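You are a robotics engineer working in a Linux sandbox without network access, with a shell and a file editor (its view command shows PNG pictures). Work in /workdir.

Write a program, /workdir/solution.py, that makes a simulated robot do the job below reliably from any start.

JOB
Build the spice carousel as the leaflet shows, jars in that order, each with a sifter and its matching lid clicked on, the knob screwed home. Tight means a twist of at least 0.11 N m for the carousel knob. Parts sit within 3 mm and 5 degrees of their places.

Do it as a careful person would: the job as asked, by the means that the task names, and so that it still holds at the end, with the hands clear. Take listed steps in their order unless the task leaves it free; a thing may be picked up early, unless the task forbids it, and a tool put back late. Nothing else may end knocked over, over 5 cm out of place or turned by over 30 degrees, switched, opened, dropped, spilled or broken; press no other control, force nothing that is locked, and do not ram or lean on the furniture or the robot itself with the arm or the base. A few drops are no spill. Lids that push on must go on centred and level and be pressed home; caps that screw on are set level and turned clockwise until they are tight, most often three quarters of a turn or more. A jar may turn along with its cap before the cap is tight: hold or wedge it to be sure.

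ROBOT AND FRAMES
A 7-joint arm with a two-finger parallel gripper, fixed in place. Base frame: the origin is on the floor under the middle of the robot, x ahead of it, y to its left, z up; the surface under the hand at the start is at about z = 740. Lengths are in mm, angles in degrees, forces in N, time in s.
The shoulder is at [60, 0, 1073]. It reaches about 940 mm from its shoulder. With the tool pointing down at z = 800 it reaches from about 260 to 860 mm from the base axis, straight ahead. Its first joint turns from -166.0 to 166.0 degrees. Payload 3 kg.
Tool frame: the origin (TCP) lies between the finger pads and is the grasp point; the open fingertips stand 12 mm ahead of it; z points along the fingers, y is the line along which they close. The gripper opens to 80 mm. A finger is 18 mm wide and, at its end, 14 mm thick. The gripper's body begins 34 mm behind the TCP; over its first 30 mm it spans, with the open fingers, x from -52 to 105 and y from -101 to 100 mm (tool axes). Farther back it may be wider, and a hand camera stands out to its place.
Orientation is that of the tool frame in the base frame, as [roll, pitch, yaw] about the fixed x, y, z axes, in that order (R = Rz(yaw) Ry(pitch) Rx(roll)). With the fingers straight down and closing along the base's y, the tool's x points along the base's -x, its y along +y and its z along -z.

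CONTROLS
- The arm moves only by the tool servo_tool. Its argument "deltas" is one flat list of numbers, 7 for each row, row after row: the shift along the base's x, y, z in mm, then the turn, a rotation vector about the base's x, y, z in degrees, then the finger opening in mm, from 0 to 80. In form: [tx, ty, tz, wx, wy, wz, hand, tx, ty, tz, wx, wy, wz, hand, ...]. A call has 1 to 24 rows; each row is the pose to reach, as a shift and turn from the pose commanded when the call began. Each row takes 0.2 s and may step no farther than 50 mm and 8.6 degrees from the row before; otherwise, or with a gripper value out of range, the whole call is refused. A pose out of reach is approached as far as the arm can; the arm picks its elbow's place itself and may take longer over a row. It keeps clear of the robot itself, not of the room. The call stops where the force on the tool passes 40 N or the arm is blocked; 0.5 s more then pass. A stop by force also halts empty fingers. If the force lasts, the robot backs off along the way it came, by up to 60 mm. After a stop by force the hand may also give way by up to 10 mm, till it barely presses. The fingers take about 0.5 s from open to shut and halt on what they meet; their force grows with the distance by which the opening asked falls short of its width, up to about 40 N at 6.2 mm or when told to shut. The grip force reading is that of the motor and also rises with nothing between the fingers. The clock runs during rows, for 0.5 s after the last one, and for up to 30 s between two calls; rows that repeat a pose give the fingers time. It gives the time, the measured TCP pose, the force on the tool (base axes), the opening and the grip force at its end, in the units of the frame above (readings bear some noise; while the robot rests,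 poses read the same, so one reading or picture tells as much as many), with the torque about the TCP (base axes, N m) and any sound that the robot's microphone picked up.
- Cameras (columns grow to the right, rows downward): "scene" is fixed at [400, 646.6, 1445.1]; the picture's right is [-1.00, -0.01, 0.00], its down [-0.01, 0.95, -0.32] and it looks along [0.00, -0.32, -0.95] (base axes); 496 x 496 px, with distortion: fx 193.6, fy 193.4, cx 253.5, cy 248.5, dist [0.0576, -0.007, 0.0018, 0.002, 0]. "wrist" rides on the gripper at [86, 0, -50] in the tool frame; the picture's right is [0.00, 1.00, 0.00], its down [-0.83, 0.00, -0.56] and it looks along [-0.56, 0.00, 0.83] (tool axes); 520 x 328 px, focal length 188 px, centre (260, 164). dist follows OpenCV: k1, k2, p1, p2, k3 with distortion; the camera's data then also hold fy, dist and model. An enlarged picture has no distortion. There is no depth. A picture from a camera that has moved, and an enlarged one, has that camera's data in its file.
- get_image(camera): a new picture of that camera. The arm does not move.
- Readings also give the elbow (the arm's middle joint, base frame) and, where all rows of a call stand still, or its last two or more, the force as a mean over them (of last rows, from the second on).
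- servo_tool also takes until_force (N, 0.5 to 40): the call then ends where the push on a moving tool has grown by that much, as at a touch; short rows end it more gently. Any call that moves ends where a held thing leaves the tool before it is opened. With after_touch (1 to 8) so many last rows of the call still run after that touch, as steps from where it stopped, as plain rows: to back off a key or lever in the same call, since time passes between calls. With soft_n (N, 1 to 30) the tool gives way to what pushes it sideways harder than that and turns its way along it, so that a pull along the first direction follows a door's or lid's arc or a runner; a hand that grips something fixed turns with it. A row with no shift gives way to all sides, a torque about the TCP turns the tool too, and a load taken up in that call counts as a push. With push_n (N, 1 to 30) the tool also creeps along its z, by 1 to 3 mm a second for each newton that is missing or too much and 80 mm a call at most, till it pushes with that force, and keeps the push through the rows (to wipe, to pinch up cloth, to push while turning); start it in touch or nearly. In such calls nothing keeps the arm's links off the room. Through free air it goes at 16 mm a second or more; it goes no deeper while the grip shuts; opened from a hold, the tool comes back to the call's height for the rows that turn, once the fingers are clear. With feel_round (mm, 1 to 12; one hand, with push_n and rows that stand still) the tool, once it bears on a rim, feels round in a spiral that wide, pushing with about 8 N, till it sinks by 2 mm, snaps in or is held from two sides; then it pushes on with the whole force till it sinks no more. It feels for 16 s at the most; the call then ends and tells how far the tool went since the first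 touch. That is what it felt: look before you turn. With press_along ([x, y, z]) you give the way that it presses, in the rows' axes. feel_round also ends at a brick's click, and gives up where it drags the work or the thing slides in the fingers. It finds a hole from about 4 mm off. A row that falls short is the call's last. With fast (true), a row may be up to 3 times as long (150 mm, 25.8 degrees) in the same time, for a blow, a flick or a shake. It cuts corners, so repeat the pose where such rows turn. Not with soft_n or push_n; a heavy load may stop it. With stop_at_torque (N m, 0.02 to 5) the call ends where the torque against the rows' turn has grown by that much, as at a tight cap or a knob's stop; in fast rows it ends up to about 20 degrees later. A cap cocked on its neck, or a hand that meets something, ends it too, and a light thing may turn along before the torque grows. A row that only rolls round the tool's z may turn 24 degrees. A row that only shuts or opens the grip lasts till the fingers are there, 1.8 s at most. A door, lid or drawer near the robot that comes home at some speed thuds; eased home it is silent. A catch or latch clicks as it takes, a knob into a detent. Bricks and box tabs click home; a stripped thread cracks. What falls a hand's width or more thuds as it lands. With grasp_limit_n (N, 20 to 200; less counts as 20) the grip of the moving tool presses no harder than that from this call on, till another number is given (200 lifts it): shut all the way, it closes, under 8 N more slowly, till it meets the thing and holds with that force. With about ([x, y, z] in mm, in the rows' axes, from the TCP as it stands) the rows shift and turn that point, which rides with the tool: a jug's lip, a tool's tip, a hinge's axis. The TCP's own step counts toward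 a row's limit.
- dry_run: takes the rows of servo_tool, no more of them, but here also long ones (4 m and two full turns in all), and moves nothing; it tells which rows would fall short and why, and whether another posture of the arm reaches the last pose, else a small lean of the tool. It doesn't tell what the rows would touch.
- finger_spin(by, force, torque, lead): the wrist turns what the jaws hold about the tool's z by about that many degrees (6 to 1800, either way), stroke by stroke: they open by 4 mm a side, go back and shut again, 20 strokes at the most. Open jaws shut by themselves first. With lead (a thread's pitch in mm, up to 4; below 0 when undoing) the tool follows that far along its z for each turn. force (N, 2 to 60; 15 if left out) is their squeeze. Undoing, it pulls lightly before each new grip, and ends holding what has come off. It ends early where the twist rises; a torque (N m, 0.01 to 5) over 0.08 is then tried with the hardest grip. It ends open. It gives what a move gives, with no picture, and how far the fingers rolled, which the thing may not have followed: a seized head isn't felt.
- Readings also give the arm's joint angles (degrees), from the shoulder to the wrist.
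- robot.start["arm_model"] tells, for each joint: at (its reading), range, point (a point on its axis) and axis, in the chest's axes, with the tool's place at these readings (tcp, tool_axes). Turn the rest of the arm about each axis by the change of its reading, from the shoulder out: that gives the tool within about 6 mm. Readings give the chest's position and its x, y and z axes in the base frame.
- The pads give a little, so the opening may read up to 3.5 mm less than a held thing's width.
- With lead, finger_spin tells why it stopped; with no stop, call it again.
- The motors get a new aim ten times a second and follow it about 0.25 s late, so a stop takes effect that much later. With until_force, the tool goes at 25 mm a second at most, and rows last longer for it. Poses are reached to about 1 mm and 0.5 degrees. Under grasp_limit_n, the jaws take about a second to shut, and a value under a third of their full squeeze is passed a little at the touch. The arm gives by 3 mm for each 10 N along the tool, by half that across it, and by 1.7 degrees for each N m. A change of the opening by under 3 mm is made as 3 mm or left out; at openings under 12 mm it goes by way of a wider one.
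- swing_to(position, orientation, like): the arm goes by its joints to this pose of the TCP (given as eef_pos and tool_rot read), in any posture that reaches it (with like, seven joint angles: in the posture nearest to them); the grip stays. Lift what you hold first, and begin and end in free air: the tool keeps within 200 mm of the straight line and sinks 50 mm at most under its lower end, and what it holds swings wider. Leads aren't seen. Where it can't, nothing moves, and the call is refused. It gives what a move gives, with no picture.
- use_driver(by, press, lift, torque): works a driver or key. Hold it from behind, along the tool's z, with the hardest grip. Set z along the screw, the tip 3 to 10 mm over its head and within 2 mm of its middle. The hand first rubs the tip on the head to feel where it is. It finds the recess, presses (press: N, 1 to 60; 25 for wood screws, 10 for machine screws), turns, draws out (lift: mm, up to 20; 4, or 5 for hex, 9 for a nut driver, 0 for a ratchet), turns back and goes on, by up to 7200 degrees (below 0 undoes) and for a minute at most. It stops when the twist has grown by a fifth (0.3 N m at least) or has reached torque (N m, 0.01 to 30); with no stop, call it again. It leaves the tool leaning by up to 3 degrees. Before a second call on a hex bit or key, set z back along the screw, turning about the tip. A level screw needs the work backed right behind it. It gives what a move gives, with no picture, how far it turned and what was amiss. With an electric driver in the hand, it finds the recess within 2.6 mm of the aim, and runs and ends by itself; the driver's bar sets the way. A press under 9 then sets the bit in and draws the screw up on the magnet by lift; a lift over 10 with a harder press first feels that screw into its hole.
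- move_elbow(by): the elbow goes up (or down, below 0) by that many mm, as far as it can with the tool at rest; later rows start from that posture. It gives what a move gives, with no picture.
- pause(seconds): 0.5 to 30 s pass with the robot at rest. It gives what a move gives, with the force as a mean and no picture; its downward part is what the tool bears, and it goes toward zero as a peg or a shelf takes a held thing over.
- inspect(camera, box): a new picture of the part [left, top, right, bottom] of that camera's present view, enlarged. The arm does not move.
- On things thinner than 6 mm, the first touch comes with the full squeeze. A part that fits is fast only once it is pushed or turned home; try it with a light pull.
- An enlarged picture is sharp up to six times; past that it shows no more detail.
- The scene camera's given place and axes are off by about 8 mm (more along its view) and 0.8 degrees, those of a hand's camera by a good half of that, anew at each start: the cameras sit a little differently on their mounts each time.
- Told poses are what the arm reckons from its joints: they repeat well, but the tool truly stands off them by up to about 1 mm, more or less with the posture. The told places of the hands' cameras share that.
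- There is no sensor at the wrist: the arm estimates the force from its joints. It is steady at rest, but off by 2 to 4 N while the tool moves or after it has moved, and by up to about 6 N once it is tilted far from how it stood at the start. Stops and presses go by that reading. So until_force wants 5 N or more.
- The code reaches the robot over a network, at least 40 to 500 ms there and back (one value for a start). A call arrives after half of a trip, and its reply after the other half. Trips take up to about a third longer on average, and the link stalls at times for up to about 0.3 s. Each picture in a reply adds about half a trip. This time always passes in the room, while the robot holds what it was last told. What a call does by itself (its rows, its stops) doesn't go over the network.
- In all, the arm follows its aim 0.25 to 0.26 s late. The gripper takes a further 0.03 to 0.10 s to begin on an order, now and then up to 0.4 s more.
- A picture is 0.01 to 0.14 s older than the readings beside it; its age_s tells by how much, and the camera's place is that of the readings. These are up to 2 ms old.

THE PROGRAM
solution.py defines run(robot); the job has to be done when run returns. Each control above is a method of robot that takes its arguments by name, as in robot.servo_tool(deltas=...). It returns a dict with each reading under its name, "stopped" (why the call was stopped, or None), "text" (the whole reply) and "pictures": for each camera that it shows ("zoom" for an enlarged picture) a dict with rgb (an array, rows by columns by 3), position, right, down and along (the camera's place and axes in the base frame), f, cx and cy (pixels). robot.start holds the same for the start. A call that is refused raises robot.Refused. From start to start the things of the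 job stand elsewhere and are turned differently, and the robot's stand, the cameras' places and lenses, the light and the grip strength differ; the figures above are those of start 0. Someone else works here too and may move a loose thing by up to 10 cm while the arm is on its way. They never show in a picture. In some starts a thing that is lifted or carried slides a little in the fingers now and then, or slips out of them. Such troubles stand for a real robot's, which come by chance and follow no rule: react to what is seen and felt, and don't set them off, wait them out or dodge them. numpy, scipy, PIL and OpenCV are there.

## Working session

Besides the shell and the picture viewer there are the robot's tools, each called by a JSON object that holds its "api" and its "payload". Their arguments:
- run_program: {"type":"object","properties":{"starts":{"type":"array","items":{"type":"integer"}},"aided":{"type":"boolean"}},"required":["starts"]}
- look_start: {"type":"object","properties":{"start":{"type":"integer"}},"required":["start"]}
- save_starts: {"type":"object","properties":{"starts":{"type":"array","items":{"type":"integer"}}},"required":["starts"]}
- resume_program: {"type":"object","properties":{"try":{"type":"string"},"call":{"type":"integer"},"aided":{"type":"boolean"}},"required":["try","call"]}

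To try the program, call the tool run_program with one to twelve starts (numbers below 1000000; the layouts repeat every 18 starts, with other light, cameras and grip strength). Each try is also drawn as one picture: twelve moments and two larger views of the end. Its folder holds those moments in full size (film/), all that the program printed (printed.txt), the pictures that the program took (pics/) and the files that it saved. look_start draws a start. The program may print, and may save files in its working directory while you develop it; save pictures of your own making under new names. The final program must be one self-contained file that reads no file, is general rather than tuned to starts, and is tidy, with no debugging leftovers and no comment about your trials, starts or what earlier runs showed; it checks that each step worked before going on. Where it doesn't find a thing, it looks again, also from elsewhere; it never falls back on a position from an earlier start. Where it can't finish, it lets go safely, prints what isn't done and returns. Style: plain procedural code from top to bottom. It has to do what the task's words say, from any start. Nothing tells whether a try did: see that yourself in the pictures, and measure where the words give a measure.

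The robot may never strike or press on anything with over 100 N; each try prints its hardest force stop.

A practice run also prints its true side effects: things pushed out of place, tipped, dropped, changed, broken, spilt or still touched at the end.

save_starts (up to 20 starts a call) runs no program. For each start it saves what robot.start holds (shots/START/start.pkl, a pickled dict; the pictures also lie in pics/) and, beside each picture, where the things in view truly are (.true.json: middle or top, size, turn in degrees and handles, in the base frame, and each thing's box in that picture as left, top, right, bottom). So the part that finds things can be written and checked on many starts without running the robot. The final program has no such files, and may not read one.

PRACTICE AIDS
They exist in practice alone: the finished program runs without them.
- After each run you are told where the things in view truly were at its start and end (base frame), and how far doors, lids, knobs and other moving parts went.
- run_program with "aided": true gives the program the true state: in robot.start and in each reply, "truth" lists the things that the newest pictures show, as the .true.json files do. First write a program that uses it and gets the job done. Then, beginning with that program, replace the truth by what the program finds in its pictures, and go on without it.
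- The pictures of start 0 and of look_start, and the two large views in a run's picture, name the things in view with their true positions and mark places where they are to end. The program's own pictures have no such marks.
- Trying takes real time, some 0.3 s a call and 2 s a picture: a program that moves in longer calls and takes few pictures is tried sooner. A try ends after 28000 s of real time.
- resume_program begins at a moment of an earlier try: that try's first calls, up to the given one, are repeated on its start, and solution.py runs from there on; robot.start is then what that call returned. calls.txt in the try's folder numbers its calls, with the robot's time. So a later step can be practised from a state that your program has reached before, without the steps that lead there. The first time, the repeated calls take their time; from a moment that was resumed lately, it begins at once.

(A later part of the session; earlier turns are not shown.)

```bash
cd /workdir && sed -n 1,420p solution.py
```

```text
"""Builds the spice carousel: glide ring, deck, jars, sifters, lids, column, collar and knob."""
import cv2
import numpy as np
from scipy.optimize import least_squares
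from scipy.spatial.transform import Rotation

TABLE = 740.0
SHOULDER = np.array([60.0, 0.0, 1073.0])
UP = np.array([0.0, 0.0, 1.0])
CLEAR = TABLE + 200
FINGERTIP = 12.0

# The leaflet's steps. Seen from above, the spices follow each other counter-clockwise.
SPICES = ("sage", "paprika", "turmeric", "garlic", "pepper")
STEPS = ["ring", "deck", *(f"{spice} {shape}" for shape in ("jar", "sifter", "lid") for spice in SPICES),
         "column", "collar", "knob"]
LEAFLET_WIDTH, LEAFLET_LENGTH, LEAFLET_SLOPE = 420.0, 330.0, 60.0

# Every part is round: (radius, height above its foot) in mm. "hulls" are convex profiles, top to
# bottom, whose outline shows. "rims" are circles that show; those that tell top from bottom count twice.
SHAPES = {
    "base": dict(rims=[], hulls=[[(82.5, 18), (85, 15.5), (85, 4)], [(3, 181.5), (4, 180), (4, 18)]]),
    "rod": dict(rims=[(3, 181.5)], hulls=[[(3, 181.5), (4, 180), (4, 166)]]),
    "ring": dict(rims=[(5.3, 10), (26, 10)], hulls=[[(26, 10), (26, 0)]]),
    "plate": dict(rims=[(4.2, 42), (14, 42)], hulls=[[(89, 8), (89, 2.5)]]),
    "pocket": dict(rims=[(23.5, 20.1), (26.3, 20.1)], hulls=[]),
    "jar": dict(rims=[(19.2, 60), (18.3, 78.2), (15.4, 77.5), (21.9, 68), (18.5, 68.3)],
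                hulls=[[(22, 67), (22, 0)], [(19.2, 60), (19.2, 4)]]),
    "sifter": dict(rims=[(1.6, 15), (17.4, 15), *[(11.8, 0)] * 2],
                   hulls=[[(17.4, 15), (18.5, 13.6), (18.5, 6.5)], [(15, 6.5), (15, 0)]]),
    "lid": dict(rims=[(22.2, 22), *[(19.7, 0)] * 2], hulls=[[(22.3, 22), (22.3, 0)]]),
    "column": dict(rims=[(5.3, 88), (13.9, 88)], hulls=[[(13.9, 88), (13.9, 0)]]),
    "collar": dict(rims=[(5.3, 9), (18, 9)], hulls=[[(18, 9), (18, 0)]]),
    "knob": dict(rims=[(4.2, 0)] * 2,
                 hulls=[[(10, 34), (16, 30.7), (19, 27), (19, 13.6), (16.2, 12)], [(10, 12), (10, 0)]]),
}
POCKET_CIRCLE = 58.0
# The tilts at which a part may come to rest after a fall, and the circles that a jar then shows.
FALLEN = dict(ring=(90,), jar=(90, 180), sifter=(62, 90, 180), lid=(90, 180), column=(90,), collar=(90,), knob=(57, 90, 180))
FALLEN_JAR_RIMS = [(19.2, 4), (19.2, 60), (18.3, 78.2)]
RADIUS = dict(base=85, rod=4, pocket=26.3, ring=26, deck=89, jar=22, sifter=18.5, lid=22.3, column=14, collar=18, knob=19)
HEIGHT = dict(base=181.5, rod=181.5, pocket=20, ring=10, deck=42, jar=78, sifter=15, lid=22, column=88, collar=9, knob=34)

# The circle (radius, height) by which a shape is first noticed from above.
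MARK = dict(base=(84, 17), deck=(89, 7), ring=(26, 9), jar=(19.2, 59), sifter=(18.5, 14), lid=(22.3, 21),
            column=(14, 87), collar=(18, 8), knob=(19, 25))
# A part's top beside the table, as log ratios: brightness, red to green, green to blue, and its
# middle to the rest of it. Brass mirrors the light in any colour.
TINT = {
    "ring": (np.nan, -0.05, -0.1, -0.8), "sifter": (0.5, -0.1, -0.1, -0.1), "column": (-0.3, 0.15, 0.05, -0.8),
    "collar": (np.nan, np.nan, np.nan, -0.8), "knob": (-0.3, 0.15, 0.05, -0.1),
    "sage jar": (-0.25, -0.3, 0.35, 0), "paprika jar": (-0.4, 0.8, 0.1, 0), "turmeric jar": (0, 0.2, 0.95, 0),
    "garlic jar": (0.45, 0, 0.05, 0), "pepper jar": (-0.6, 0, -0.05, 0),
    "sage lid": (-0.25, -0.5, 0.35, 0), "paprika lid": (-0.25, 0.9, 0, 0), "turmeric lid": (0.1, 0.05, 1.15, 0),
    "garlic lid": (0.65, -0.05, -0.05, 0), "pepper lid": (-0.5, -0.05, -0.1, 0),
}
# The share of a spice's tint that is left when it is seen through its jar.
THROUGH_GLASS = 0.62
# The share of a part's edges that must show: to end a search, to count in one, and where it is expected.
SURE_MATCH, GOOD_MATCH, FAIR_MATCH = 0.62, 0.35, 0.27
# The time in seconds after which nothing is searched for any more.
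PATIENCE = 6000

# The width between the pads, the grasp point's height above the foot, and the hand's lean. A
# leaning hand doesn't wedge thin walls in its pads, and lets the rod pass between palm and camera.
WIDTH = dict(ring=52, deck=28, jar=44, sifter=37, lid=44.6, column=28, collar=36, knob=38)
HOLD = dict(ring=13, deck=36, jar=58, sifter=18, lid=17, column=82, collar=13, knob=22)
LEAN = dict(ring=38, deck=38, jar=25, sifter=25, lid=25, column=25, collar=25, knob=0)
LOWEST_ON_ROD = TABLE + 93.5

# The height of each part's foot in the carousel, and what the part goes onto if not the rod.
SEAT = dict(rod=0, ring=18, deck=28, pocket=28, jar=36, sifter=107.5, lid=104, column=70, collar=158, knob=167.5)
ONTO = dict(jar="pocket", sifter="jar", lid="sifter")
THREAD_LENGTH, THREAD_PITCH, KNOB_TORQUE = 8.0, 1.25, 0.2

arm = {}
room = {}
things = {}


class Trouble(Exception):
    """A step didn't work."""


def shape_of(name):
    return name.split()[-1]


def heading(point):
    return np.degrees(np.arctan2(point[1] - SHOULDER[1], point[0] - SHOULDER[0]))


def reach(point):
    return apart(point, SHOULDER)


def apart(one, other):
    return np.hypot(one[0] - other[0], one[1] - other[1])


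def level(angle):
    return np.array([np.cos(np.radians(angle)), np.sin(np.radians(angle)), 0.0])


def at_height(point, z):
    return np.array([point[0], point[1], z], float)


def polar(angle, radius, z):
    return at_height(SHOULDER + radius * level(angle), z)


def circle(count):
    return np.array([level(angle) for angle in np.arange(count) * 360 / count])


def attitude(yaw, lean):
    """Tool axes with the camera looking toward yaw; a positive lean swings the camera side up."""
    return Rotation.from_euler("yz", [lean, yaw], degrees=True).as_matrix() @ np.diag([-1.0, 1.0, -1.0])


def upright(foot, spin=0.0):
    """A pose is the foot's x, y, z, the tilt about x and y, and the spin about the part's own axis."""
    return np.array([*foot, 0.0, 0.0, spin])


def resting(shape, spot, tilt, direction):
    """The pose of a part on the table with its middle over a spot and its top tilted toward a direction."""
    if not tilt:
        return upright(at_height(spot, TABLE))
    sine, cosine = np.sin(np.radians(tilt)), np.cos(np.radians(tilt))
    lowest = min(z * cosine - r * abs(sine) for r, z in np.vstack([*SHAPES[shape]["hulls"], SHAPES[shape]["rims"]]))
    foot = at_height(spot, TABLE - lowest) - level(direction) * sine * HEIGHT[shape] / 2
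    return np.r_[foot, tilt * level(direction + 90)[:2], 0]


def tilt_of(pose):
    return np.hypot(pose[3], pose[4])


def direction_of(pose):
    return np.degrees(np.arctan2(-pose[3], pose[4]))


def turn_of(pose):
    return (Rotation.from_rotvec([pose[3], pose[4], 0], degrees=True)
            * Rotation.from_euler("z", pose[5], degrees=True)).as_matrix()


def on_axis(pose, height):
    return pose[:3] + turn_of(pose)[:, 2] * height


def hoops(shape, pose, margin=0.0):
    """Points round a part's foot and top, on a cylinder that holds it."""
    ring = circle(12) * (RADIUS[shape] + margin)
    return pose[:3] + np.vstack([ring + UP * 160 * (shape == "rod"), ring + UP * HEIGHT[shape]]) @ turn_of(pose).T


# ---------------------------------------------------------------- choosing a posture

def linkage(angles):
    """The joints' points and axes and the tool's place and axes at these joint angles."""
    model = arm["model"]
    turn, offset, points, axes = np.eye(3), np.array(arm["reply"]["chest position"], float), [], []
    for point, axis, change in zip(model["point"], model["axis"], np.radians(angles - model["at"])):
        points.append(turn @ point + offset)
        axes.append(turn @ axis)
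        step = cv2.Rodrigues(axes[-1] * change)[0]
        turn, offset = step @ turn, step @ (offset - points[-1]) + points[-1]
    return np.array(points), np.array(axes), turn @ model["tcp"] + offset, turn @ np.transpose(model["tool_axes"])


def posture(tcp, yaw, lean):
    """The linkage that reaches a pose with the elbow up and no joint near its end, or None."""
    angles = np.array([heading(tcp), 20.0, 0.0, 115.0, 0.0, 45.0, heading(tcp) - yaw])
    goal = attitude(yaw, lean)
    low, high = np.transpose(arm["model"]["range"])
    for _ in range(40):
        points, axes, place, tool = linkage(angles)
        miss = np.r_[tcp - place, 300 * cv2.Rodrigues(goal @ tool.T)[0].ravel()]
        if np.linalg.norm(miss) < 0.5:
            inside = (angles > low + 5).all() and (angles < high - 5).all() and angles[3] > 33 and abs(angles[4]) < 115
            return (points, axes) if inside else None
        jacobian = np.hstack([np.cross(axes, place - points), 300 * axes]).T
        change = np.degrees(np.linalg.solve(jacobian.T @ jacobian + 30 * np.eye(7), jacobian.T @ miss))
        angles += change / max(1.0, np.abs(change).max() / 15)
    return None


def block(xs, ys, zs, radius=0.0):
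    return np.array([(x, y, z, radius) for x in xs for y in ys for z in zs], float)


def hand_balls(tcp, yaw, lean, opening):
    """The fingers, palm, camera and wrist as balls (x, y, z, radius), too close together for the rod to pass."""
    gap, palm = opening / 2, np.linspace(-93, 93, 14)
    balls = np.vstack([
        block((-9, 0, 9), (-gap - 14, -gap, gap, gap + 14), (-8, FINGERTIP)),
        block((-10, 0, 10), (-gap - 26, gap + 26), (-28,)),
        block((-11, 0, 11), palm, (-44,), 9),
        block((-12, 12), palm, (-60, -76), 11),
        block((-15, 15), palm, (-94, -112), 12),
        block((-44, -32), (-9, 9), (-57, -73, -89), 9),
        block((35, 50, 65, 80), (0,), (-84,), 10),
        *(block((x,), (-11, 0, 11), (z,), 5) for x, z in ((80, -71), (91, -65), (101, -60), (109, -71), (117, -82))),
        block((0,), (0,), (-150, -205), 50),
        block((0,), (-65, 65), (-150,), 35)])
    balls[:, :3] = balls[:, :3] @ attitude(yaw, lean).T + tcp
    return balls


def least_height(lean):
    """How far the leaning hand reaches below the tool's point."""
    balls = hand_balls(np.zeros(3), 0, lean, 0)
    return float((balls[:, 3] - balls[:, 2]).max())


def forearm_balls(points, axes):
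    line = np.linspace(points[4], points[3], 10)
    centres = np.vstack([line[:5] + side * axes[5] for side in (-75, 0, 75)] + [line[5:]])
    return np.column_stack([centres, np.full(len(centres), 57.0)])


def posts_of(*without):
    """The known things as upright posts (x, y, radius, top)."""
    posts = []
    for name, pose in things.items():
        shape = shape_of(name)
        tiers = dict(base=[(85, 18), (4, 181.5)], deck=[(89, 20), (14, 42)]).get(shape, [(RADIUS[shape], HEIGHT[shape])])
        if name in without:
            continue
        if tilt_of(pose):
            top = hoops(shape, pose)[:, 2].max()
            posts += [(*on_axis(pose, z)[:2], RADIUS[shape], top) for z in np.linspace(0, HEIGHT[shape], 4)]
        else:
            posts += [(pose[0], pose[1], radius, pose[2] + z) for radius, z in tiers]
    return np.reshape(posts, (-1, 4))


def leaflet_axes(facing):
    """Across the leaflet, up its slope, and out of its face."""
    slope = level(facing) * np.cos(np.radians(LEAFLET_SLOPE)) + UP * np.sin(np.radians(LEAFLET_SLOPE))
    return np.array([level(facing + 90), slope, np.cross(slope, level(facing + 90))])


def clearance(balls, posts):
    """The least gap between balls and posts or the leaflet."""
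    aside = np.linalg.norm(balls[:, None, :2] - posts[:, :2], axis=2) - posts[:, 2]
    above = balls[:, 2:3] - posts[:, 3]
    gaps = np.hypot(np.maximum(aside, 0), np.maximum(above, 0)) + np.minimum(np.maximum(aside, above), 0)
    gaps = gaps.min(1, initial=np.inf)
    if room["leaflet"]:
        foot, axes = room["leaflet"]
        across, up, front = axes @ (balls[:, :3] - foot).T
        out = np.array([np.abs(across) - LEAFLET_WIDTH / 2, up - LEAFLET_LENGTH, front]) - 5
        gaps = np.minimum(gaps, np.linalg.norm(np.maximum(out, 0), axis=0) + np.minimum(out.max(0), 0))
    return float((gaps - balls[:, 3]).min())


def choose_yaw(point, lean, opening, posts, aside=0.0, beyond=0.0, enough=18.0, only=None):
    """The yaw that keeps hand and forearm clear at a point, or aside of it along the jaws. Gives gap and yaw.

    The arm must also reach high above that place, and high above a place that far beyond it. The
    forearm's gap counts for less, since the arm picks its elbow's place itself.
    """
    options = []
    turns = np.arange(-105, 203, 7.5) if only is None else np.array([(only - heading(point) + 130) % 360 - 130])
    for yaw in heading(point) + turns:
        tcp = point + aside * level(yaw + 90)
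        gap = min(clearance(hand_balls(tcp, yaw, lean, opening), posts), enough)
        options.append((gap - 0.005 * abs(yaw - arm["yaw"]), gap, yaw, tcp))
    best = -10.0, -np.inf, None
    for worth, gap, yaw, tcp in sorted(options, key=lambda option: -option[0]):
        if worth <= best[0]:
            break
        links, high = posture(tcp, yaw, lean), at_height(tcp, max(CLEAR + 70, tcp[2]))
        if links and all(posture(high + far * level(yaw), yaw, lean) for far in {0.0, beyond}):
            loss = max(0.0, gap - clearance(forearm_balls(*links), posts) / 3)
            if worth - loss > best[0]:
                best = worth - loss, gap - loss, yaw
    return best[1:]


# ---------------------------------------------------------------- moving

def take(reply):
    """Keeps the readings of a reply."""
    axes = Rotation.from_euler("xyz", reply["tool_rot"], degrees=True).as_matrix()
    tcp = np.array(reply["eef_pos"], float)
    turn = (np.degrees(np.arctan2(-axes[0, 1], axes[1, 1])) - heading(tcp) + 135) % 360 - 135
    yaw = heading(tcp) + turn
    arm.update(reply=reply, tcp=tcp, axes=axes, yaw=yaw, lean=-np.degrees(np.arcsin(axes[:, 2] @ level(yaw))))
    arm["snapped"] = arm["snapped"] or "snap" in reply["text"]
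    return reply


def between(start, goal):
    """Poses (tcp, yaw, lean) from start to goal, swinging round the shoulder."""
    a, b = (np.array([heading(p), reach(p), p[2], yaw, lean]) for p, yaw, lean in (start, goal))
    change = np.abs(b - a)
    length = np.linalg.norm([np.radians(change[0]) * max(a[1], b[1]), change[1], change[2]])
    count = int(np.ceil(max(length / 42, np.hypot(change[3], change[4]) / 7.8)))
    return [(polar(*c[:3]), c[3], c[4]) for c in np.linspace(a, b, count + 1)[1:]]


def follow(robot, *goals):
    """Moves through free air along poses."""
    poses, last = [], (arm["tcp"], arm["yaw"], arm["lean"])
    for goal in goals:
        poses += between(last, goal)
        last = goal
    poses.append(last)
    for first in range(0, len(poses), 22):
        chunk, rows = poses[first:first + 22], []
        for tcp, yaw, lean in chunk:
            turn = Rotation.from_matrix(attitude(yaw, lean) @ arm["axes"].T).as_rotvec(degrees=True)
            rows += [*(tcp - arm["tcp"]), *turn, arm["grip"]]
        reply = take(robot.servo_tool(deltas=[float(v) for v in rows]))
        if reply["stopped"] or np.linalg.norm(arm["tcp"] - chunk[-1][0]) > 12:
            raise Trouble(f"the move ended early ({reply['stopped'] or 'out of reach'})")


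def travel(robot, tcp, yaw, lean):
    """Goes up, across above everything on the table and clear of the leaflet, and down."""
    z = CLEAR + max(15, np.linalg.norm(foot_offset()) if arm["load"] else 0)
    first = at_height(arm["tcp"], max(z, arm["tcp"][2])), arm["yaw"], arm["lean"]
    last = at_height(tcp, max(z, tcp[2])), yaw, lean
    inward = []
    if not all(posture(*pose) and clearance(hand_balls(*pose, 80), np.zeros((0, 4))) > 40 for pose in between(first, last)):
        inward = [(polar(heading(p), np.clip(reach(p), 480, 640), p[2]), turn, np.clip(slant, 0, 38))
                  for p, turn, slant in (first, last)]
    follow(robot, first, *inward, last)
    if abs(arm["reply"]["joint angles"][2]) > 25:
        take(robot.move_elbow(by=150))
    if np.linalg.norm(tcp - arm["tcp"]) > 2:
        follow(robot, (tcp, yaw, lean))


def shift(robot, by, step=40.0, rest=1, **options):
    """A straight move from where the tool is."""
    count = int(np.clip(np.ceil(np.linalg.norm(by) / step), 1, 24 - rest))
    parts = [*np.linspace(0, 1, count + 1)[1:], *[1.0] * rest]
    rows = [float(v) for part in parts for v in (*(by * part), 0, 0, 0, arm["grip"])]
    return take(robot.servo_tool(deltas=rows, **options))


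def touch_down(robot, z, step=2.0, force=7):
    """Lowers the tool to height z or until it bears on something. Gives how far it stays above z."""
    shift(robot, UP * (z - arm["tcp"][2]), step, until_force=force)
    return arm["tcp"][2] - z


def rise(robot):
    shift(robot, UP * max(CLEAR + 15 - arm["tcp"][2], 40), step=30)


def set_grip(robot, opening):
    arm["grip"] = float(opening)
    shift(robot, np.zeros(3), rest=2)


# ---------------------------------------------------------------- seeing

def make_view(picture, distance=np.inf):
    """A picture with its edges: for each pixel the doubled angle of the edge, as long as the edge is distinct."""
    blur = np.clip(0.45 * picture["f"] / distance, 0.9, 1.8)
    smooth = cv2.GaussianBlur(np.sqrt(picture["rgb"].astype(np.float32)), (0, 0), blur)
    gx, gy = (cv2.Sobel(smooth, cv2.CV_32F, *order, scale=0.125) for order in ((1, 0), (0, 1)))
    xx, yy, xy = (gx * gx).sum(2), (gy * gy).sum(2), (gx * gy).sum(2)
    noise = max(float(np.percentile(xx + yy, 30)), 1.6e-4 / blur ** 2)
    axes = Rotation.from_matrix(np.column_stack([picture[key] for key in ("right", "down", "along")])).as_matrix()
    return dict(rgb=picture["rgb"], smooth=smooth, grain=np.sqrt(noise),
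                field=np.dstack([xx - yy, 2 * xy]) / (xx + yy + 12 * noise)[..., None],
                place=np.array(picture["position"], float), axes=axes, f=picture["f"],
                centre=np.array([picture["cx"], picture["cy"]]), size=np.array(picture["rgb"].shape[1::-1]),
                tcp=arm["tcp"], tool=arm["axes"], opening=arm["reply"]["opening"])


def camera_of(view, error=None):
    """Place, axes and focal length, corrected by the error of the camera's mount."""
    error = arm["camera error"] if error is None else error
    axes = view["axes"] @ Rotation.from_rotvec(error[3:6], degrees=True).as_matrix()
    return view["place"] + view["axes"] @ error[:3], axes, view["f"] * (1 + error[6] / 100)


def project(view, points, error=None):
    place, axes, f = camera_of(view, error)
    local = (points - place) @ axes
    return view["centre"] + f * local[..., :2] / np.maximum(local[..., 2:], 1.0)


def sample(image, pixels):
    grid = (pixels - 0.5).astype(np.float32)
    rows = grid.reshape(-1, grid.shape[-2], 2)
    values = cv2.remap(image, rows, None, cv2.INTER_LINEAR, borderMode=cv2.BORDER_REPLICATE)
    return values.reshape(*grid.shape[:-1], -1)


def in_frame(view, pixels):
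    return ((pixels > 3) & (pixels < view["size"] - 3)).all(-1)


def in_sight(view, points):
    """Which points lie in the picture and not behind a finger."""
    seen = in_frame(view, project(view, points))
    eye = (camera_of(view)[0] - view["tcp"]) @ view["tool"]
    rays = (points - view["tcp"]) @ view["tool"] - eye
    for side in (-10.0, 0.0, 10.0):
        part = (side - eye[0]) / np.where(np.abs(rays[..., 0]) > 1e-3, rays[..., 0], 1e-3)
        hit = eye + part[..., None] * rays
        out = np.abs(hit[..., 1]) - view["opening"] / 2 - np.clip(-hit[..., 2] - 12, 0, 12) * 0.5
        seen &= ~((part > 0) & (part < 1.1) & (hit[..., 2] < 13) & (out > -1.5) & (out < 24))
    return seen


def enlarge(robot, box, distance=np.inf):
    return make_view(robot.inspect(camera="wrist", box=[float(v) for v in box])["pictures"]["zoom"], distance)
```

{"api": "run_program", "payload": {"starts": [87,88,89,90,91,92,93,94,95,96,97,98], "aided": false}}

```text
start 87: the program ran to its end; ended at 1048 s after 540 calls; force stops 0; side effects: none; picture: runs/053_start87/film.png
truly, at the start (base frame, mm): carousel base middle [641.0, -55.0, 831.0], turned 81.0 degrees; glide ring middle [511.0, 108.0, 745.0], turned 66.0 degrees; carousel deck middle [475.0, 333.0, 761.0], turned 107.0 degrees; carousel column middle [637.0, 294.0, 784.0], turned 52.0 degrees; brass carousel collar middle [389.0, -73.0, 744.0], turned 23.0 degrees; sage spice jar middle [707.0, -493.0, 779.0], turned 64.0 degrees; spice sifter middle [514.0, -343.0, 747.0], turned -130.0 degrees; paprika spice jar middle [740.0, -281.0, 779.0], turned 158.0 degrees; spice sifter middle [817.0, -67.0, 747.0], turned 5.0 degrees; turmeric spice jar middle [801.0, -359.0, 779.0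], turned 8.0 degrees; spice sifter middle [684.0, -192.0, 747.0], turned -161.0 degrees; garlic spice jar middle [662.0, -598.0, 779.0], turned 129.0 degrees; spice sifter middle [709.0, -417.0, 747.0], turned -147.0 degrees; pepper spice jar middle [790.0, -149.0, 779.0], turned -154.0 degrees; spice sifter middle [599.0, -306.0, 747.0], turned 106.0 degrees; carousel knob middle [867.0, 195.0, 757.0], turned -27.0 degrees
truly, at the end (base frame, mm): carousel base middle [641.0, -55.0, 831.0], turned 80.0 degrees; carousel deck middle [640.0, -54.0, 789.0], turned 138.0 degrees; carousel column middle [641.0, -55.0, 854.0], turned 49.0 degrees; brass carousel collar middle [641.0, -55.0, 902.0], turned 18.0 degrees; sage spice jar middle [680.0, -11.0, 815.0], turned -21.0 degrees; paprika spice jar middle [612.0, -4.0, 815.0], turned 31.0 degrees; turmeric spice jar middle [584.0, -67.0, 815.0], turned 117.0 degrees; garlic spice jar middle [636.0, -112.0, 815.0], turned 5.0 degrees; pepper spice jar middle [694.0, -77.0, 815.0], turned -134.0 degrees; carousel knob middle [641.0, -55.0, 925.0], turned -21.0 degrees; green spice lid middle [680.0, -11.0, 855.0], turned -100.0 degrees; red spice lid middle [612.0, -4.0, 855.0], turned 142.0 degrees; yellow spice lid middle [584.0, -67.0, 855.0], turned 101.0 degrees; white spice lid middle [636.0, -112.0, 855.0], turned -3.0 degrees; black spice lid middle [694.0, -77.0, 855.0], turned -55.0 degrees; spice carousel leaflet middle [965.0, -75.0, 873.0], turned -90.0 degrees
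sage jar: the move ended early (stopped in row 3: the held thing left the tool; the commanded pose is now the measured one)
The carousel is built.

start 88: the program ran to its end; ended at 1071 s after 502 calls; force stops 0; side effects: none; picture: runs/053_start88/film.png
truly, at the start (base frame, mm): carousel base middle [530.0, 68.0, 831.0], turned 177.0 degrees; glide ring middle [627.0, 522.0, 745.0], turned 107.0 degrees; carousel deck middle [500.0, 311.0, 761.0], turned 29.0 degrees; carousel column middle [699.0, 288.0, 784.0], turned 11.0 degrees; brass carousel collar middle [817.0, 385.0, 744.0], turned -146.0 degrees; sage spice jar middle [682.0, 3.0, 779.0], turned 146.0 degrees; spice sifter middle [789.0, 73.0, 747.0], turned 99.0 degrees; paprika spice jar middle [672.0, -166.0, 779.0], turned 123.0 degrees; spice sifter middle [711.0, -418.0, 747.0], turned 19.0 degrees; turmeric spice jar middle [777.0, -151.0, 779.0], turned 57.0 degrees; spice sifter middle [357.0, -361.0, 747.0], turned -140.0 degrees; garlic spice jar middle [805.0, -265.0, 779.0], turned -175.0 degrees; spice sifter middle [836.0, -410.0, 747.0], turned 110.0 degrees; pepper spice jar middle [560.0, -296.0, 779.0], turned 52.0 degrees; spice sifter middle [640.0, -369.0, 747.0], turned 72.0 degrees; carousel knob middle [755.0, 251.0, 757.0], turned -79.0 degrees
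truly, at the end (base frame, mm): carousel base middle [530.0, 68.0, 831.0], turned 177.0 degrees; carousel deck middle [530.0, 69.0, 789.0], turned 33.0 degrees; carousel column middle [529.0, 68.0, 854.0], turned 2.0 degrees; brass carousel collar middle [530.0, 68.0, 902.0], turned -148.0 degrees; sage spice jar middle [586.0, 84.0, 815.0], turned 149.0 degrees; paprika spice jar middle [533.0, 127.0, 815.0], turned -168.0 degrees; turmeric spice jar middle [475.0, 89.0, 815.0], turned 129.0 degrees; garlic spice jar middle [494.0, 23.0, 815.0], turned -54.0 degrees; pepper spice jar middle [562.0, 20.0, 815.0], turned 140.0 degrees; carousel knob middle [530.0, 68.0, 925.0], turned -73.0 degrees; green spice lid middle [586.0, 84.0, 855.0], turned 77.0 degrees; red spice lid middle [533.0, 127.0, 855.0], turned -165.0 degrees; yellow spice lid middle [475.0, 89.0, 855.0], turned 158.0 degrees; white spice lid middle [494.0, 23.0, 855.0], turned 161.0 degrees; black spice lid middle [562.0, 20.0, 855.0], turned 28.0 degrees
The carousel is built.

start 89: the program ran to its end; ended at 540 s after 277 calls; force stops 0; side effects: none; picture: runs/053_start89/film.png
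truly, at the start (base frame, mm): carousel base middle [656.0, -40.0, 831.0], turned -93.0 degrees; glide ring middle [400.0, 457.0, 745.0], turned -93.0 degrees; carousel deck middle [621.0, 170.0, 761.0], turned 12.0 degrees; carousel column middle [724.0, -220.0, 784.0], turned 115.0 degrees; brass carousel collar middle [479.0, 236.0, 744.0], turned 163.0 degrees; sage spice jar middle [663.0, -574.0, 779.0], turned 118.0 degrees; spice sifter middle [512.0, -10.0, 747.0], turned 84.0 degrees; paprika spice jar middle [651.0, -232.0, 779.0], turned 102.0 degrees; spice sifter middle [755.0, -453.0, 747.0], turned 122.0 degrees; turmeric spice jar middle [819.0, 112.0, 779.0], turned -5.0 degrees; spice sifter middle [524.0, -392.0, 747.0], turned -70.0 degrees; garlic spice jar middle [815.0, -311.0, 779.0], turned -4.0 degrees; spice sifter middle [568.0, -223.0, 747.0], turned 160.0 degrees; pepper spice jar middle [790.0, -124.0, 779.0], turned 60.0 degrees; spice sifter middle [500.0, -490.0, 747.0], turned -157.0 degrees; carousel knob middle [808.0, 310.0, 757.0], turned 74.0 degrees
truly, at the end (base frame, mm): carousel base middle [656.0, -40.0, 831.0], turned -93.0 degrees; carousel deck middle [621.0, 170.0, 761.0], turned 12.0 degrees; carousel column middle [724.0, -220.0, 784.0], turned 115.0 degrees; brass carousel collar middle [479.0, 236.0, 744.0], turned 163.0 degrees; sage spice jar middle [663.0, -574.0, 779.0], turned 118.0 degrees; spice sifter middle [512.0, -10.0, 747.0], turned 84.0 degrees; paprika spice jar middle [651.0, -232.0, 779.0], turned 102.0 degrees; spice sifter middle [755.0, -453.0, 747.0], turned 122.0 degrees; turmeric spice jar middle [819.0, 112.0, 779.0], turned -5.0 degrees; spice sifter middle [524.0, -392.0, 747.0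], turned -70.0 degrees; garlic spice jar middle [815.0, -311.0, 779.0], turned -4.0 degrees; spice sifter middle [568.0, -223.0, 747.0], turned 160.0 degrees; pepper spice jar middle [790.0, -124.0, 779.0], turned 60.0 degrees; spice sifter middle [500.0, -490.0, 747.0], turned -157.0 degrees; carousel knob middle [808.0, 310.0, 757.0], turned 74.0 degrees; green spice lid middle [426.0, -61.0, 751.0], turned 127.0 degrees
ring: no grip on the ring
ring: no grip on the ring
ring: no grip on the ring
ring: no grip on the ring
ring: no grip on the ring
Stopped: the ring can't be mounted. Not done: ring, deck, sage jar, paprika jar, turmeric jar, garlic jar, pepper jar, sage sifter, paprika sifter, turmeric sifter, garlic sifter, pepper sifter, sage lid, paprika lid, turmeric lid, garlic lid, pepper lid, column, collar, knob.

start 90: the program ran to its end; ended at 1157 s after 494 calls; force stops 0; side effects: none; picture: runs/053_start90/film.png
truly, at the start (base frame, mm): carousel base middle [500.0, 355.0, 831.0], turned 36.0 degrees; glide ring middle [307.0, 391.0, 745.0], turned -50.0 degrees; carousel deck middle [391.0, 589.0, 761.0], turned -43.0 degrees; carousel column middle [297.0, 768.0, 784.0], turned -13.0 degrees; brass carousel collar middle [562.0, 535.0, 744.0], turned -89.0 degrees; sage spice jar middle [844.0, 376.0, 779.0], turned -81.0 degrees; spice sifter middle [525.0, 162.0, 747.0], turned -35.0 degrees; paprika spice jar middle [595.0, 107.0, 779.0], turned 67.0 degrees; spice sifter middle [686.0, 184.0, 747.0], turned -45.0 degrees; turmeric spice jar middle [896.0, 270.0, 779.0], turned -179.0 degrees; spice sifter middle [685.0, 57.0, 747.0], turned 150.0 degrees; garlic spice jar middle [804.0, 217.0, 779.0],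 turned 73.0 degrees; spice sifter middle [757.0, -142.0, 747.0], turned -86.0 degrees; pepper spice jar middle [717.0, 356.0, 779.0], turned 141.0 degrees; spice sifter middle [915.0, 70.0, 747.0], turned -150.0 degrees; carousel knob middle [198.0, 757.0, 757.0], turned 74.0 degrees
truly, at the end (base frame, mm): carousel base middle [500.0, 355.0, 831.0], turned 37.0 degrees; carousel deck middle [501.0, 355.0, 789.0], turned -33.0 degrees; carousel column middle [501.0, 356.0, 854.0], turned -8.0 degrees; brass carousel collar middle [500.0, 355.0, 902.0], turned -90.0 degrees; sage spice jar middle [554.0, 377.0, 815.0], turned 153.0 degrees; paprika spice jar middle [497.0, 413.0, 815.0], turned 128.0 degrees; turmeric spice jar middle [444.0, 371.0, 815.0], turned -152.0 degrees; garlic spice jar middle [468.0, 306.0, 815.0], turned -172.0 degrees; pepper spice jar middle [537.0, 310.0, 815.0], turned 162.0 degrees; carousel knob middle [500.0, 355.0, 925.0], turned 72.0 degrees; green spice lid middle [554.0, 377.0, 855.0], turned 129.0 degrees; red spice lid middle [497.0, 413.0, 855.0], turned 46.0 degrees; yellow spice lid middle [444.0, 371.0, 855.0], turned -172.0 degrees; white spice lid middle [468.0, 306.0, 855.0], turned -96.0 degrees; black spice lid middle [537.0, 310.0, 855.0], turned -22.0 degrees
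The carousel is built.

start 91: the program ran to its end; ended at 1053 s after 477 calls; force stops 0; side effects: none; picture: runs/053_start91/film.png
truly, at the start (base frame, mm): carousel base middle [641.0, -21.0, 831.0], turned -87.0 degrees; glide ring middle [696.0, 147.0, 745.0], turned 165.0 degrees; carousel deck middle [529.0, 218.0, 761.0], turned -18.0 degrees; carousel column middle [796.0, 86.0, 784.0], turned 112.0 degrees; brass carousel collar middle [550.0, 453.0, 744.0], turned -1.0 degrees; sage spice jar middle [630.0, -309.0, 779.0], turned 13.0 degrees; spice sifter middle [709.0, -309.0, 747.0], turned -7.0 degrees; paprika spice jar middle [739.0, -582.0, 779.0], turned 133.0 degrees; spice sifter middle [785.0, -58.0, 747.0], turned 18.0 degrees; turmeric spice jar middle [764.0, -233.0, 779.0], turned 7.0 degrees; spice sifter middle [575.0, -395.0, 747.0], turned 51.0 degrees; garlic spice jar middle [681.0, -235.0, 779.0], turned 121.0 degrees; spice sifter middle [393.0, -56.0, 747.0], turned -99.0 degrees; pepper spice jar middle [787.0, -151.0, 779.0], turned -134.0 degrees; spice sifter middle [467.0, -422.0, 747.0], turned -107.0 degrees; carousel knob middle [791.0, 248.0, 757.0], turned 156.0 degrees
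truly, at the end (base frame, mm): carousel base middle [641.0, -22.0, 831.0], turned -88.0 degrees; carousel deck middle [642.0, -21.0, 789.0], turned -12.0 degrees; carousel column middle [641.0, -22.0, 854.0], turned 110.0 degrees; brass carousel collar middle [641.0, -22.0, 902.0], turned -1.0 degrees; sage spice jar middle [692.0, -50.0, 815.0], turned 1.0 degrees; paprika spice jar middle [684.0, 19.0, 815.0], turned 108.0 degrees; turmeric spice jar middle [617.0, 33.0, 815.0], turned -120.0 degrees; garlic spice jar middle [583.0, -28.0, 815.0], turned -129.0 degrees; pepper spice jar middle [630.0, -78.0, 815.0], turned -121.0 degrees; carousel knob middle [641.0, -22.0, 925.0], turned 158.0 degrees; green spice lid middle [692.0, -50.0, 855.0], turned 173.0 degrees; red spice lid middle [684.0, 19.0, 855.0], turned -112.0 degrees; yellow spice lid middle [617.0, 33.0, 855.0], turned 8.0 degrees; white spice lid middle [583.0, -28.0, 855.0], turned 166.0 degrees; black spice lid middle [630.0, -78.0, 855.0], turned 108.0 degrees; spice carousel leaflet middle [964.0, -25.0, 873.0], turned -90.0 degrees
The carousel is built.

start 92: the program ran to its end; ended at 1088 s after 474 calls; force stops 0; side effects: none; picture: runs/053_start92/film.png
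truly, at the start (base frame, mm): carousel base middle [624.0, -23.0, 831.0], turned -90.0 degrees; glide ring middle [805.0, 244.0, 745.0], turned 92.0 degrees; carousel deck middle [529.0, 186.0, 761.0], turned -89.0 degrees; carousel column middle [700.0, 123.0, 784.0], turned 79.0 degrees; brass carousel collar middle [688.0, 437.0, 744.0], turned -137.0 degrees; sage spice jar middle [527.0, -511.0, 779.0], turned 166.0 degrees; spice sifter middle [452.0, -374.0, 747.0], turned 80.0 degrees; paprika spice jar middle [687.0, -420.0, 779.0], turned -118.0 degrees; spice sifter middle [763.0, -63.0, 747.0], turned 130.0 degrees; turmeric spice jar middle [728.0, -270.0, 779.0], turned 102.0 degrees; spice sifter middle [783.0, -172.0, 747.0], turned 29.0 degrees; garlic spice jar middle [402.0, -122.0, 779.0], turned 69.0 degrees; spice sifter middle [716.0, -579.0, 747.0], turned 16.0 degrees; pepper spice jar middle [705.0, -183.0, 779.0], turned -168.0 degrees; spice sifter middle [761.0, -403.0, 747.0], turned 11.0 degrees; carousel knob middle [451.0, 366.0, 757.0], turned -172.0 degrees
truly, at the end (base frame, mm): carousel base middle [625.0, -23.0, 831.0], turned -90.0 degrees; carousel deck middle [625.0, -23.0, 789.0], turned -90.0 degrees; carousel column middle [624.0, -23.0, 854.0], turned 97.0 degrees; brass carousel collar middle [625.0, -23.0, 902.0], turned -136.0 degrees; sage spice jar middle [673.0, -56.0, 815.0], turned 77.0 degrees; paprika spice jar middle [671.0, 12.0, 815.0], turned -81.0 degrees; turmeric spice jar middle [606.0, 32.0, 815.0], turned -51.0 degrees; garlic spice jar middle [566.0, -23.0, 815.0], turned -153.0 degrees; pepper spice jar middle [607.0, -77.0, 815.0], turned -134.0 degrees; carousel knob middle [625.0,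 -23.0, 925.0], turned -170.0 degrees; green spice lid middle [673.0, -56.0, 855.0], turned -60.0 degrees; red spice lid middle [671.0, 12.0, 855.0], turned -176.0 degrees; yellow spice lid middle [606.0, 32.0, 855.0], turned -5.0 degrees; white spice lid middle [566.0, -23.0, 855.0], turned -1.0 degrees; black spice lid middle [607.0, -77.0, 855.0], turned 3.0 degrees; spice carousel leaflet middle [964.0, -25.0, 873.0], turned -90.0 degrees
The carousel is built.

start 93: the program ran to its end; ended at 918 s after 493 calls; force stops 0; side effects: none; picture: runs/053_start93/film.png
truly, at the start (base frame, mm): carousel base middle [570.0, 139.0, 831.0], turned -135.0 degrees; glide ring middle [789.0, 451.0, 745.0], turned 93.0 degrees; carousel deck middle [549.0, 419.0, 761.0], turned -80.0 degrees; carousel column middle [725.0, 354.0, 784.0], turned 17.0 degrees; brass carousel collar middle [517.0, 651.0, 744.0], turned 126.0 degrees; sage spice jar middle [551.0, -289.0, 779.0], turned -82.0 degrees; spice sifter middle [912.0, -133.0, 747.0], turned -136.0 degrees; paprika spice jar middle [707.0, -113.0, 779.0], turned 82.0 degrees; spice sifter middle [773.0, -31.0, 747.0], turned 95.0 degrees; turmeric spice jar middle [756.0, -297.0, 779.0], turned 121.0 degrees; spice sifter middle [743.0, 154.0, 747.0], turned 140.0 degrees; garlic spice jar middle [658.0, -303.0, 779.0], turned -23.0 degrees; spice sifter middle [864.0, -227.0, 747.0], turned 111.0 degrees; pepper spice jar middle [742.0, 244.0, 779.0], turned -129.0 degrees; spice sifter middle [387.0, -326.0, 747.0], turned 75.0 degrees; carousel knob middle [441.0, 572.0, 757.0], turned 35.0 degrees
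truly, at the end (base frame, mm): carousel base middle [570.0, 139.0, 831.0], turned -135.0 degrees; carousel deck middle [570.0, 139.0, 789.0], turned -79.0 degrees; carousel column middle [569.0, 138.0, 854.0], turned 20.0 degrees; brass carousel collar middle [570.0, 139.0, 902.0], turned 124.0 degrees; sage spice jar middle [622.0, 114.0, 815.0], turned 158.0 degrees; paprika spice jar middle [610.0, 182.0, 815.0], turned 128.0 degrees; turmeric spice jar middle [542.0, 190.0, 815.0], turned -161.0 degrees; garlic spice jar middle [513.0, 129.0, 815.0], turned -13.0 degrees; pepper spice jar middle [562.0, 83.0, 815.0], turned 87.0 degrees; carousel knob middle [570.0, 139.0, 925.0], turned 32.0 degrees; green spice lid middle [622.0, 114.0, 855.0], turned -97.0 degrees; red spice lid middle [610.0, 182.0, 855.0], turned 21.0 degrees; yellow spice lid middle [542.0, 190.0, 855.0], turned -107.0 degrees; white spice lid middle [513.0, 129.0, 855.0], turned 69.0 degrees; black spice lid middle [561.0, 83.0, 855.0], turned 33.0 degrees
The carousel is built.

start 94: the program ran to its end; ended at 1038 s after 537 calls; force stops 0; side effects: none; picture: runs/053_start94/film.png
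truly, at the start (base frame, mm): carousel base middle [376.0, 557.0, 831.0], turned -43.0 degrees; glide ring middle [46.0, 738.0, 745.0], turned -141.0 degrees; carousel deck middle [246.0, 739.0, 761.0], turned -43.0 degrees; carousel column middle [492.0, 500.0, 784.0], turned 49.0 degrees; brass carousel collar middle [80.0, 554.0, 744.0], turned 63.0 degrees; sage spice jar middle [755.0, 547.0, 779.0], turned -148.0 degrees; spice sifter middle [173.0, 588.0, 747.0], turned 66.0 degrees; paprika spice jar middle [585.0, 257.0, 779.0], turned -148.0 degrees; spice sifter middle [569.0, 398.0, 747.0], turned -177.0 degrees; turmeric spice jar middle [492.0, 648.0, 779.0], turned -120.0 degrees; spice sifter middle [759.0, 379.0, 747.0], turned -178.0 degrees; garlic spice jar middle [858.0, 351.0, 779.0], turned -128.0 degrees; spice sifter middle [740.0, 219.0, 747.0], turned -179.0 degrees; pepper spice jar middle [714.0, 434.0, 779.0], turned -151.0 degrees; spice sifter middle [531.0, 585.0, 747.0], turned 114.0 degrees; carousel knob middle [419.0, 722.0, 757.0], turned 175.0 degrees
truly, at the end (base frame, mm): carousel base middle [376.0, 557.0, 831.0], turned -44.0 degrees; carousel deck middle [377.0, 556.0, 789.0], turned -43.0 degrees; carousel column middle [376.0, 557.0, 854.0], turned 44.0 degrees; brass carousel collar middle [376.0, 557.0, 902.0], turned 65.0 degrees; sage spice jar middle [433.0, 568.0, 815.0], turned -32.0 degrees; paprika spice jar middle [383.0, 615.0, 815.0], turned -7.0 degrees; turmeric spice jar middle [324.0, 582.0, 815.0], turned -104.0 degrees; garlic spice jar middle [336.0, 515.0, 815.0], turned -67.0 degrees; pepper spice jar middle [404.0, 506.0, 815.0], turned 7.0 degrees; carousel knob middle [376.0, 557.0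, 925.0], turned 163.0 degrees; green spice lid middle [433.0, 568.0, 855.0], turned -96.0 degrees; red spice lid middle [383.0, 615.0, 855.0], turned 28.0 degrees; yellow spice lid middle [324.0, 582.0, 855.0], turned -39.0 degrees; white spice lid middle [336.0, 515.0, 855.0], turned -90.0 degrees; black spice lid middle [404.0, 506.0, 855.0], turned 31.0 degrees; spice carousel leaflet middle [542.0, 854.0, 873.0], turned -41.0 degrees
turmeric jar: it sits badly in the fingers
The carousel is built.

start 95: the program ran to its end; ended at 969 s after 474 calls; force stops 0; side effects: none; picture: runs/053_start95/film.png
truly, at the start (base frame, mm): carousel base middle [622.0, 28.0, 831.0], turned -81.0 degrees; glide ring middle [506.0, 367.0, 745.0], turned 150.0 degrees; carousel deck middle [657.0, 283.0, 761.0], turned 94.0 degrees; carousel column middle [477.0, -11.0, 784.0], turned 3.0 degrees; brass carousel collar middle [807.0, 152.0, 744.0], turned 67.0 degrees; sage spice jar middle [562.0, -176.0, 779.0], turned 154.0 degrees; spice sifter middle [653.0, -110.0, 747.0], turned -73.0 degrees; paprika spice jar middle [694.0, -428.0, 779.0], turned -95.0 degrees; spice sifter middle [777.0, 62.0, 747.0], turned 87.0 degrees; turmeric spice jar middle [788.0, -88.0, 779.0], turned 30.0 degrees; spice sifter middle [377.0, -299.0, 747.0], turned -172.0 degrees; garlic spice jar middle [492.0, -484.0, 779.0], turned 175.0 degrees; spice sifter middle [490.0, -122.0, 747.0], turned 51.0 degrees; pepper spice jar middle [715.0, -268.0, 779.0], turned -128.0 degrees; spice sifter middle [689.0, -173.0, 747.0], turned -67.0 degrees; carousel knob middle [638.0, 452.0, 757.0], turned 89.0 degrees
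truly, at the end (base frame, mm): carousel base middle [622.0, 28.0, 831.0], turned -81.0 degrees; carousel deck middle [622.0, 29.0, 789.0], turned 74.0 degrees; carousel column middle [622.0, 28.0, 854.0], turned 13.0 degrees; brass carousel collar middle [622.0, 28.0, 902.0], turned 65.0 degrees; sage spice jar middle [678.0, 12.0, 815.0], turned 138.0 degrees; paprika spice jar middle [655.0, 77.0, 815.0], turned 106.0 degrees; turmeric spice jar middle [587.0, 74.0, 815.0], turned -101.0 degrees; garlic spice jar middle [568.0, 8.0, 815.0], turned -58.0 degrees; pepper spice jar middle [624.0, -29.0, 815.0], turned -114.0 degrees; carousel knob middle [622.0, 28.0, 925.0], turned 92.0 degrees; green spice lid middle [678.0, 12.0, 855.0], turned -92.0 degrees; red spice lid middle [655.0, 77.0, 855.0], turned -21.0 degrees; yellow spice lid middle [587.0, 74.0, 855.0], turned 98.0 degrees; white spice lid middle [568.0, 8.0, 855.0], turned 89.0 degrees; black spice lid middle [624.0, -29.0, 855.0], turned -141.0 degrees; spice carousel leaflet middle [964.0, 25.0, 873.0], turned -90.0 degrees
turmeric lid: the move ended early (stopped in row 6: the held thing left the tool; the commanded pose is now the measured one)
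The carousel is built.

start 96: the program ran to its end; ended at 337 s after 180 calls; force stops 0; side effects: none; picture: runs/053_start96/film.png
truly, at the start (base frame, mm): carousel base middle [389.0, 402.0, 831.0], turned -88.0 degrees; glide ring middle [250.0, 515.0, 745.0], turned 74.0 degrees; carousel deck middle [216.0, 780.0, 761.0], turned -125.0 degrees; carousel column middle [585.0, 607.0, 784.0], turned -9.0 degrees; brass carousel collar middle [-7.0, 738.0, 744.0], turned 44.0 degrees; sage spice jar middle [819.0, 267.0, 779.0], turned -148.0 degrees; spice sifter middle [329.0, 246.0, 747.0], turned -133.0 degrees; paprika spice jar middle [765.0, 199.0, 779.0], turned -112.0 degrees; spice sifter middle [798.0, 449.0, 747.0], turned -99.0 degrees; turmeric spice jar middle [621.0, 383.0, 779.0], turned -121.0 degrees; spice sifter middle [660.0, 522.0, 747.0], turned 0.0 degrees; garlic spice jar middle [916.0, 167.0, 779.0], turned -59.0 degrees; spice sifter middle [579.0, 325.0, 747.0], turned 99.0 degrees; pepper spice jar middle [724.0, 409.0, 779.0], turned -142.0 degrees; spice sifter middle [533.0, 510.0, 747.0], turned 3.0 degrees; carousel knob middle [384.0, 639.0, 757.0], turned 140.0 degrees
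truly, at the end (base frame, mm): carousel base middle [389.0, 402.0, 831.0], turned -88.0 degrees; carousel deck middle [388.0, 402.0, 789.0], turned -124.0 degrees; carousel column middle [585.0, 607.0, 784.0], turned -9.0 degrees; brass carousel collar middle [-7.0, 738.0, 744.0], turned 44.0 degrees; sage spice jar middle [446.0, 405.0, 815.0], turned 157.0 degrees; spice sifter middle [329.0, 246.0, 747.0], turned -133.0 degrees; paprika spice jar middle [403.0, 459.0, 815.0], turned -82.0 degrees; spice sifter middle [798.0, 449.0, 747.0], turned -99.0 degrees; turmeric spice jar middle [341.0, 434.0, 815.0], turned -1.0 degrees; spice sifter middle [660.0, 522.0, 747.0], turned 0.0 degrees; garlic spice jar middle [344.0, 367.0, 815.0], turned 5.0 degrees; spice sifter middle [579.0, 325.0, 747.0], turned 99.0 degrees; pepper spice jar middle [651.0, 401.0, 779.0], turned 159.0 degrees; spice sifter middle [533.0, 510.0, 747.0], turned 3.0 degrees; carousel knob middle [384.0, 639.0, 757.0], turned 140.0 degrees; green spice lid middle [490.0, 636.0, 751.0], turned 146.0 degrees
pepper jar: the move ended early (out of reach)
Stopped: the move ended early (out of reach). Not done: pepper jar, sage sifter, paprika sifter, turmeric sifter, garlic sifter, pepper sifter, sage lid, paprika lid, turmeric lid, garlic lid, pepper lid, column, collar, knob.

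start 97: the program ran to its end; ended at 1226 s after 591 calls; force stops 0; side effects: none; picture: runs/053_start97/film.png
truly, at the start (base frame, mm): carousel base middle [737.0, -142.0, 831.0], turned 9.0 degrees; glide ring middle [530.0, 170.0, 745.0], turned -49.0 degrees; carousel deck middle [516.0, 8.0, 761.0], turned 2.0 degrees; carousel column middle [692.0, 42.0, 784.0], turned -144.0 degrees; brass carousel collar middle [810.0, 268.0, 744.0], turned -92.0 degrees; sage spice jar middle [653.0, -473.0, 779.0], turned -130.0 degrees; spice sifter middle [459.0, -269.0, 747.0], turned -149.0 degrees; paprika spice jar middle [788.0, -462.0, 779.0], turned 76.0 degrees; spice sifter middle [775.0, -371.0, 747.0], turned -180.0 degrees; turmeric spice jar middle [370.0, -176.0, 779.0], turned 170.0 degrees; spice sifter middle [554.0, -179.0, 747.0], turned 155.0 degrees; garlic spice jar middle [646.0, -687.0, 779.0], turned -4.0 degrees; spice sifter middle [672.0, -375.0, 747.0], turned 12.0 degrees; pepper spice jar middle [536.0, -511.0, 779.0], turned -50.0 degrees; spice sifter middle [579.0, -315.0, 747.0], turned -48.0 degrees; carousel knob middle [768.0, 14.0, 757.0], turned -61.0 degrees
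truly, at the end (base frame, mm): carousel base middle [737.0, -142.0, 831.0], turned 9.0 degrees; carousel deck middle [738.0, -141.0, 789.0], turned 13.0 degrees; carousel column middle [738.0, -141.0, 854.0], turned -146.0 degrees; brass carousel collar middle [737.0, -141.0, 902.0], turned -93.0 degrees; sage spice jar middle [795.0, -146.0, 815.0], turned -124.0 degrees; paprika spice jar middle [760.0, -88.0, 815.0], turned 121.0 degrees; turmeric spice jar middle [694.0, -103.0, 815.0], turned -111.0 degrees; garlic spice jar middle [688.0, -170.0, 815.0], turned -122.0 degrees; pepper spice jar middle [750.0, -197.0, 815.0], turned -64.0 degrees; carousel knob middle [737.0, -142.0, 925.0], turned -58.0 degrees; green spice lid middle [795.0, -146.0, 855.0], turned 38.0 degrees; red spice lid middle [760.0, -88.0, 855.0], turned -25.0 degrees; yellow spice lid middle [694.0, -103.0, 855.0], turned -71.0 degrees; white spice lid middle [688.0, -170.0, 855.0], turned 156.0 degrees; black spice lid middle [750.0, -197.0, 855.0], turned 113.0 degrees; spice carousel leaflet middle [953.0, -61.0, 873.0], turned -92.0 degrees
paprika jar: it sits badly in the fingers
garlic jar: the move ended early (stopped in row 4: the held thing left the tool; the commanded pose is now the measured one)
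The carousel is built.

start 98: the program ran to its end; ended at 1073 s after 457 calls; force stops 0; side effects: none; picture: runs/053_start98/film.png
truly, at the start (base frame, mm): carousel base middle [625.0, -72.0, 831.0], turned -89.0 degrees; glide ring middle [748.0, 216.0, 745.0], turned -85.0 degrees; carousel deck middle [482.0, 162.0, 761.0], turned -154.0 degrees; carousel column middle [774.0, -54.0, 784.0], turned -122.0 degrees; brass carousel collar middle [662.0, 209.0, 744.0], turned 159.0 degrees; sage spice jar middle [380.0, -496.0, 779.0], turned -94.0 degrees; spice sifter middle [743.0, -511.0, 747.0], turned -33.0 degrees; paprika spice jar middle [808.0, -375.0, 779.0], turned 63.0 degrees; spice sifter middle [807.0, -202.0, 747.0], turned 161.0 degrees; turmeric spice jar middle [702.0, -375.0, 779.0], turned -41.0 degrees; spice sifter middle [811.0, -267.0, 747.0], turned 25.0 degrees; garlic spice jar middle [492.0, -168.0, 779.0], turned -143.0 degrees; spice sifter middle [611.0, -234.0, 747.0], turned 154.0 degrees; pepper spice jar middle [817.0, -131.0, 779.0], turned -19.0 degrees; spice sifter middle [574.0, -485.0, 747.0], turned 54.0 degrees; carousel knob middle [413.0, 367.0, 757.0], turned -66.0 degrees
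truly, at the end (base frame, mm): carousel base middle [625.0, -72.0, 831.0], turned -89.0 degrees; carousel deck middle [624.0, -72.0, 789.0], turned -152.0 degrees; carousel column middle [625.0, -72.0, 854.0], turned -118.0 degrees; brass carousel collar middle [625.0, -72.0, 902.0], turned 160.0 degrees; sage spice jar middle [676.0, -96.0, 815.0], turned -142.0 degrees; paprika spice jar middle [664.0, -29.0, 815.0], turned 35.0 degrees; turmeric spice jar middle [597.0, -21.0, 815.0], turned -4.0 degrees; garlic spice jar middle [567.0, -82.0, 815.0], turned -40.0 degrees; pepper spice jar middle [617.0, -129.0, 815.0], turned 34.0 degrees; carousel knob middle [625.0, -72.0, 925.0], turned -61.0 degrees; green spice lid middle [676.0, -96.0, 855.0], turned 179.0 degrees; red spice lid middle [664.0, -29.0, 855.0], turned -145.0 degrees; yellow spice lid middle [597.0, -21.0, 855.0], turned -1.0 degrees; white spice lid middle [567.0, -82.0, 855.0], turned 103.0 degrees; black spice lid middle [617.0, -129.0, 855.0], turned 75.0 degrees; spice carousel leaflet middle [964.0, -75.0, 873.0], turned -90.0 degrees
The carousel is built.
```

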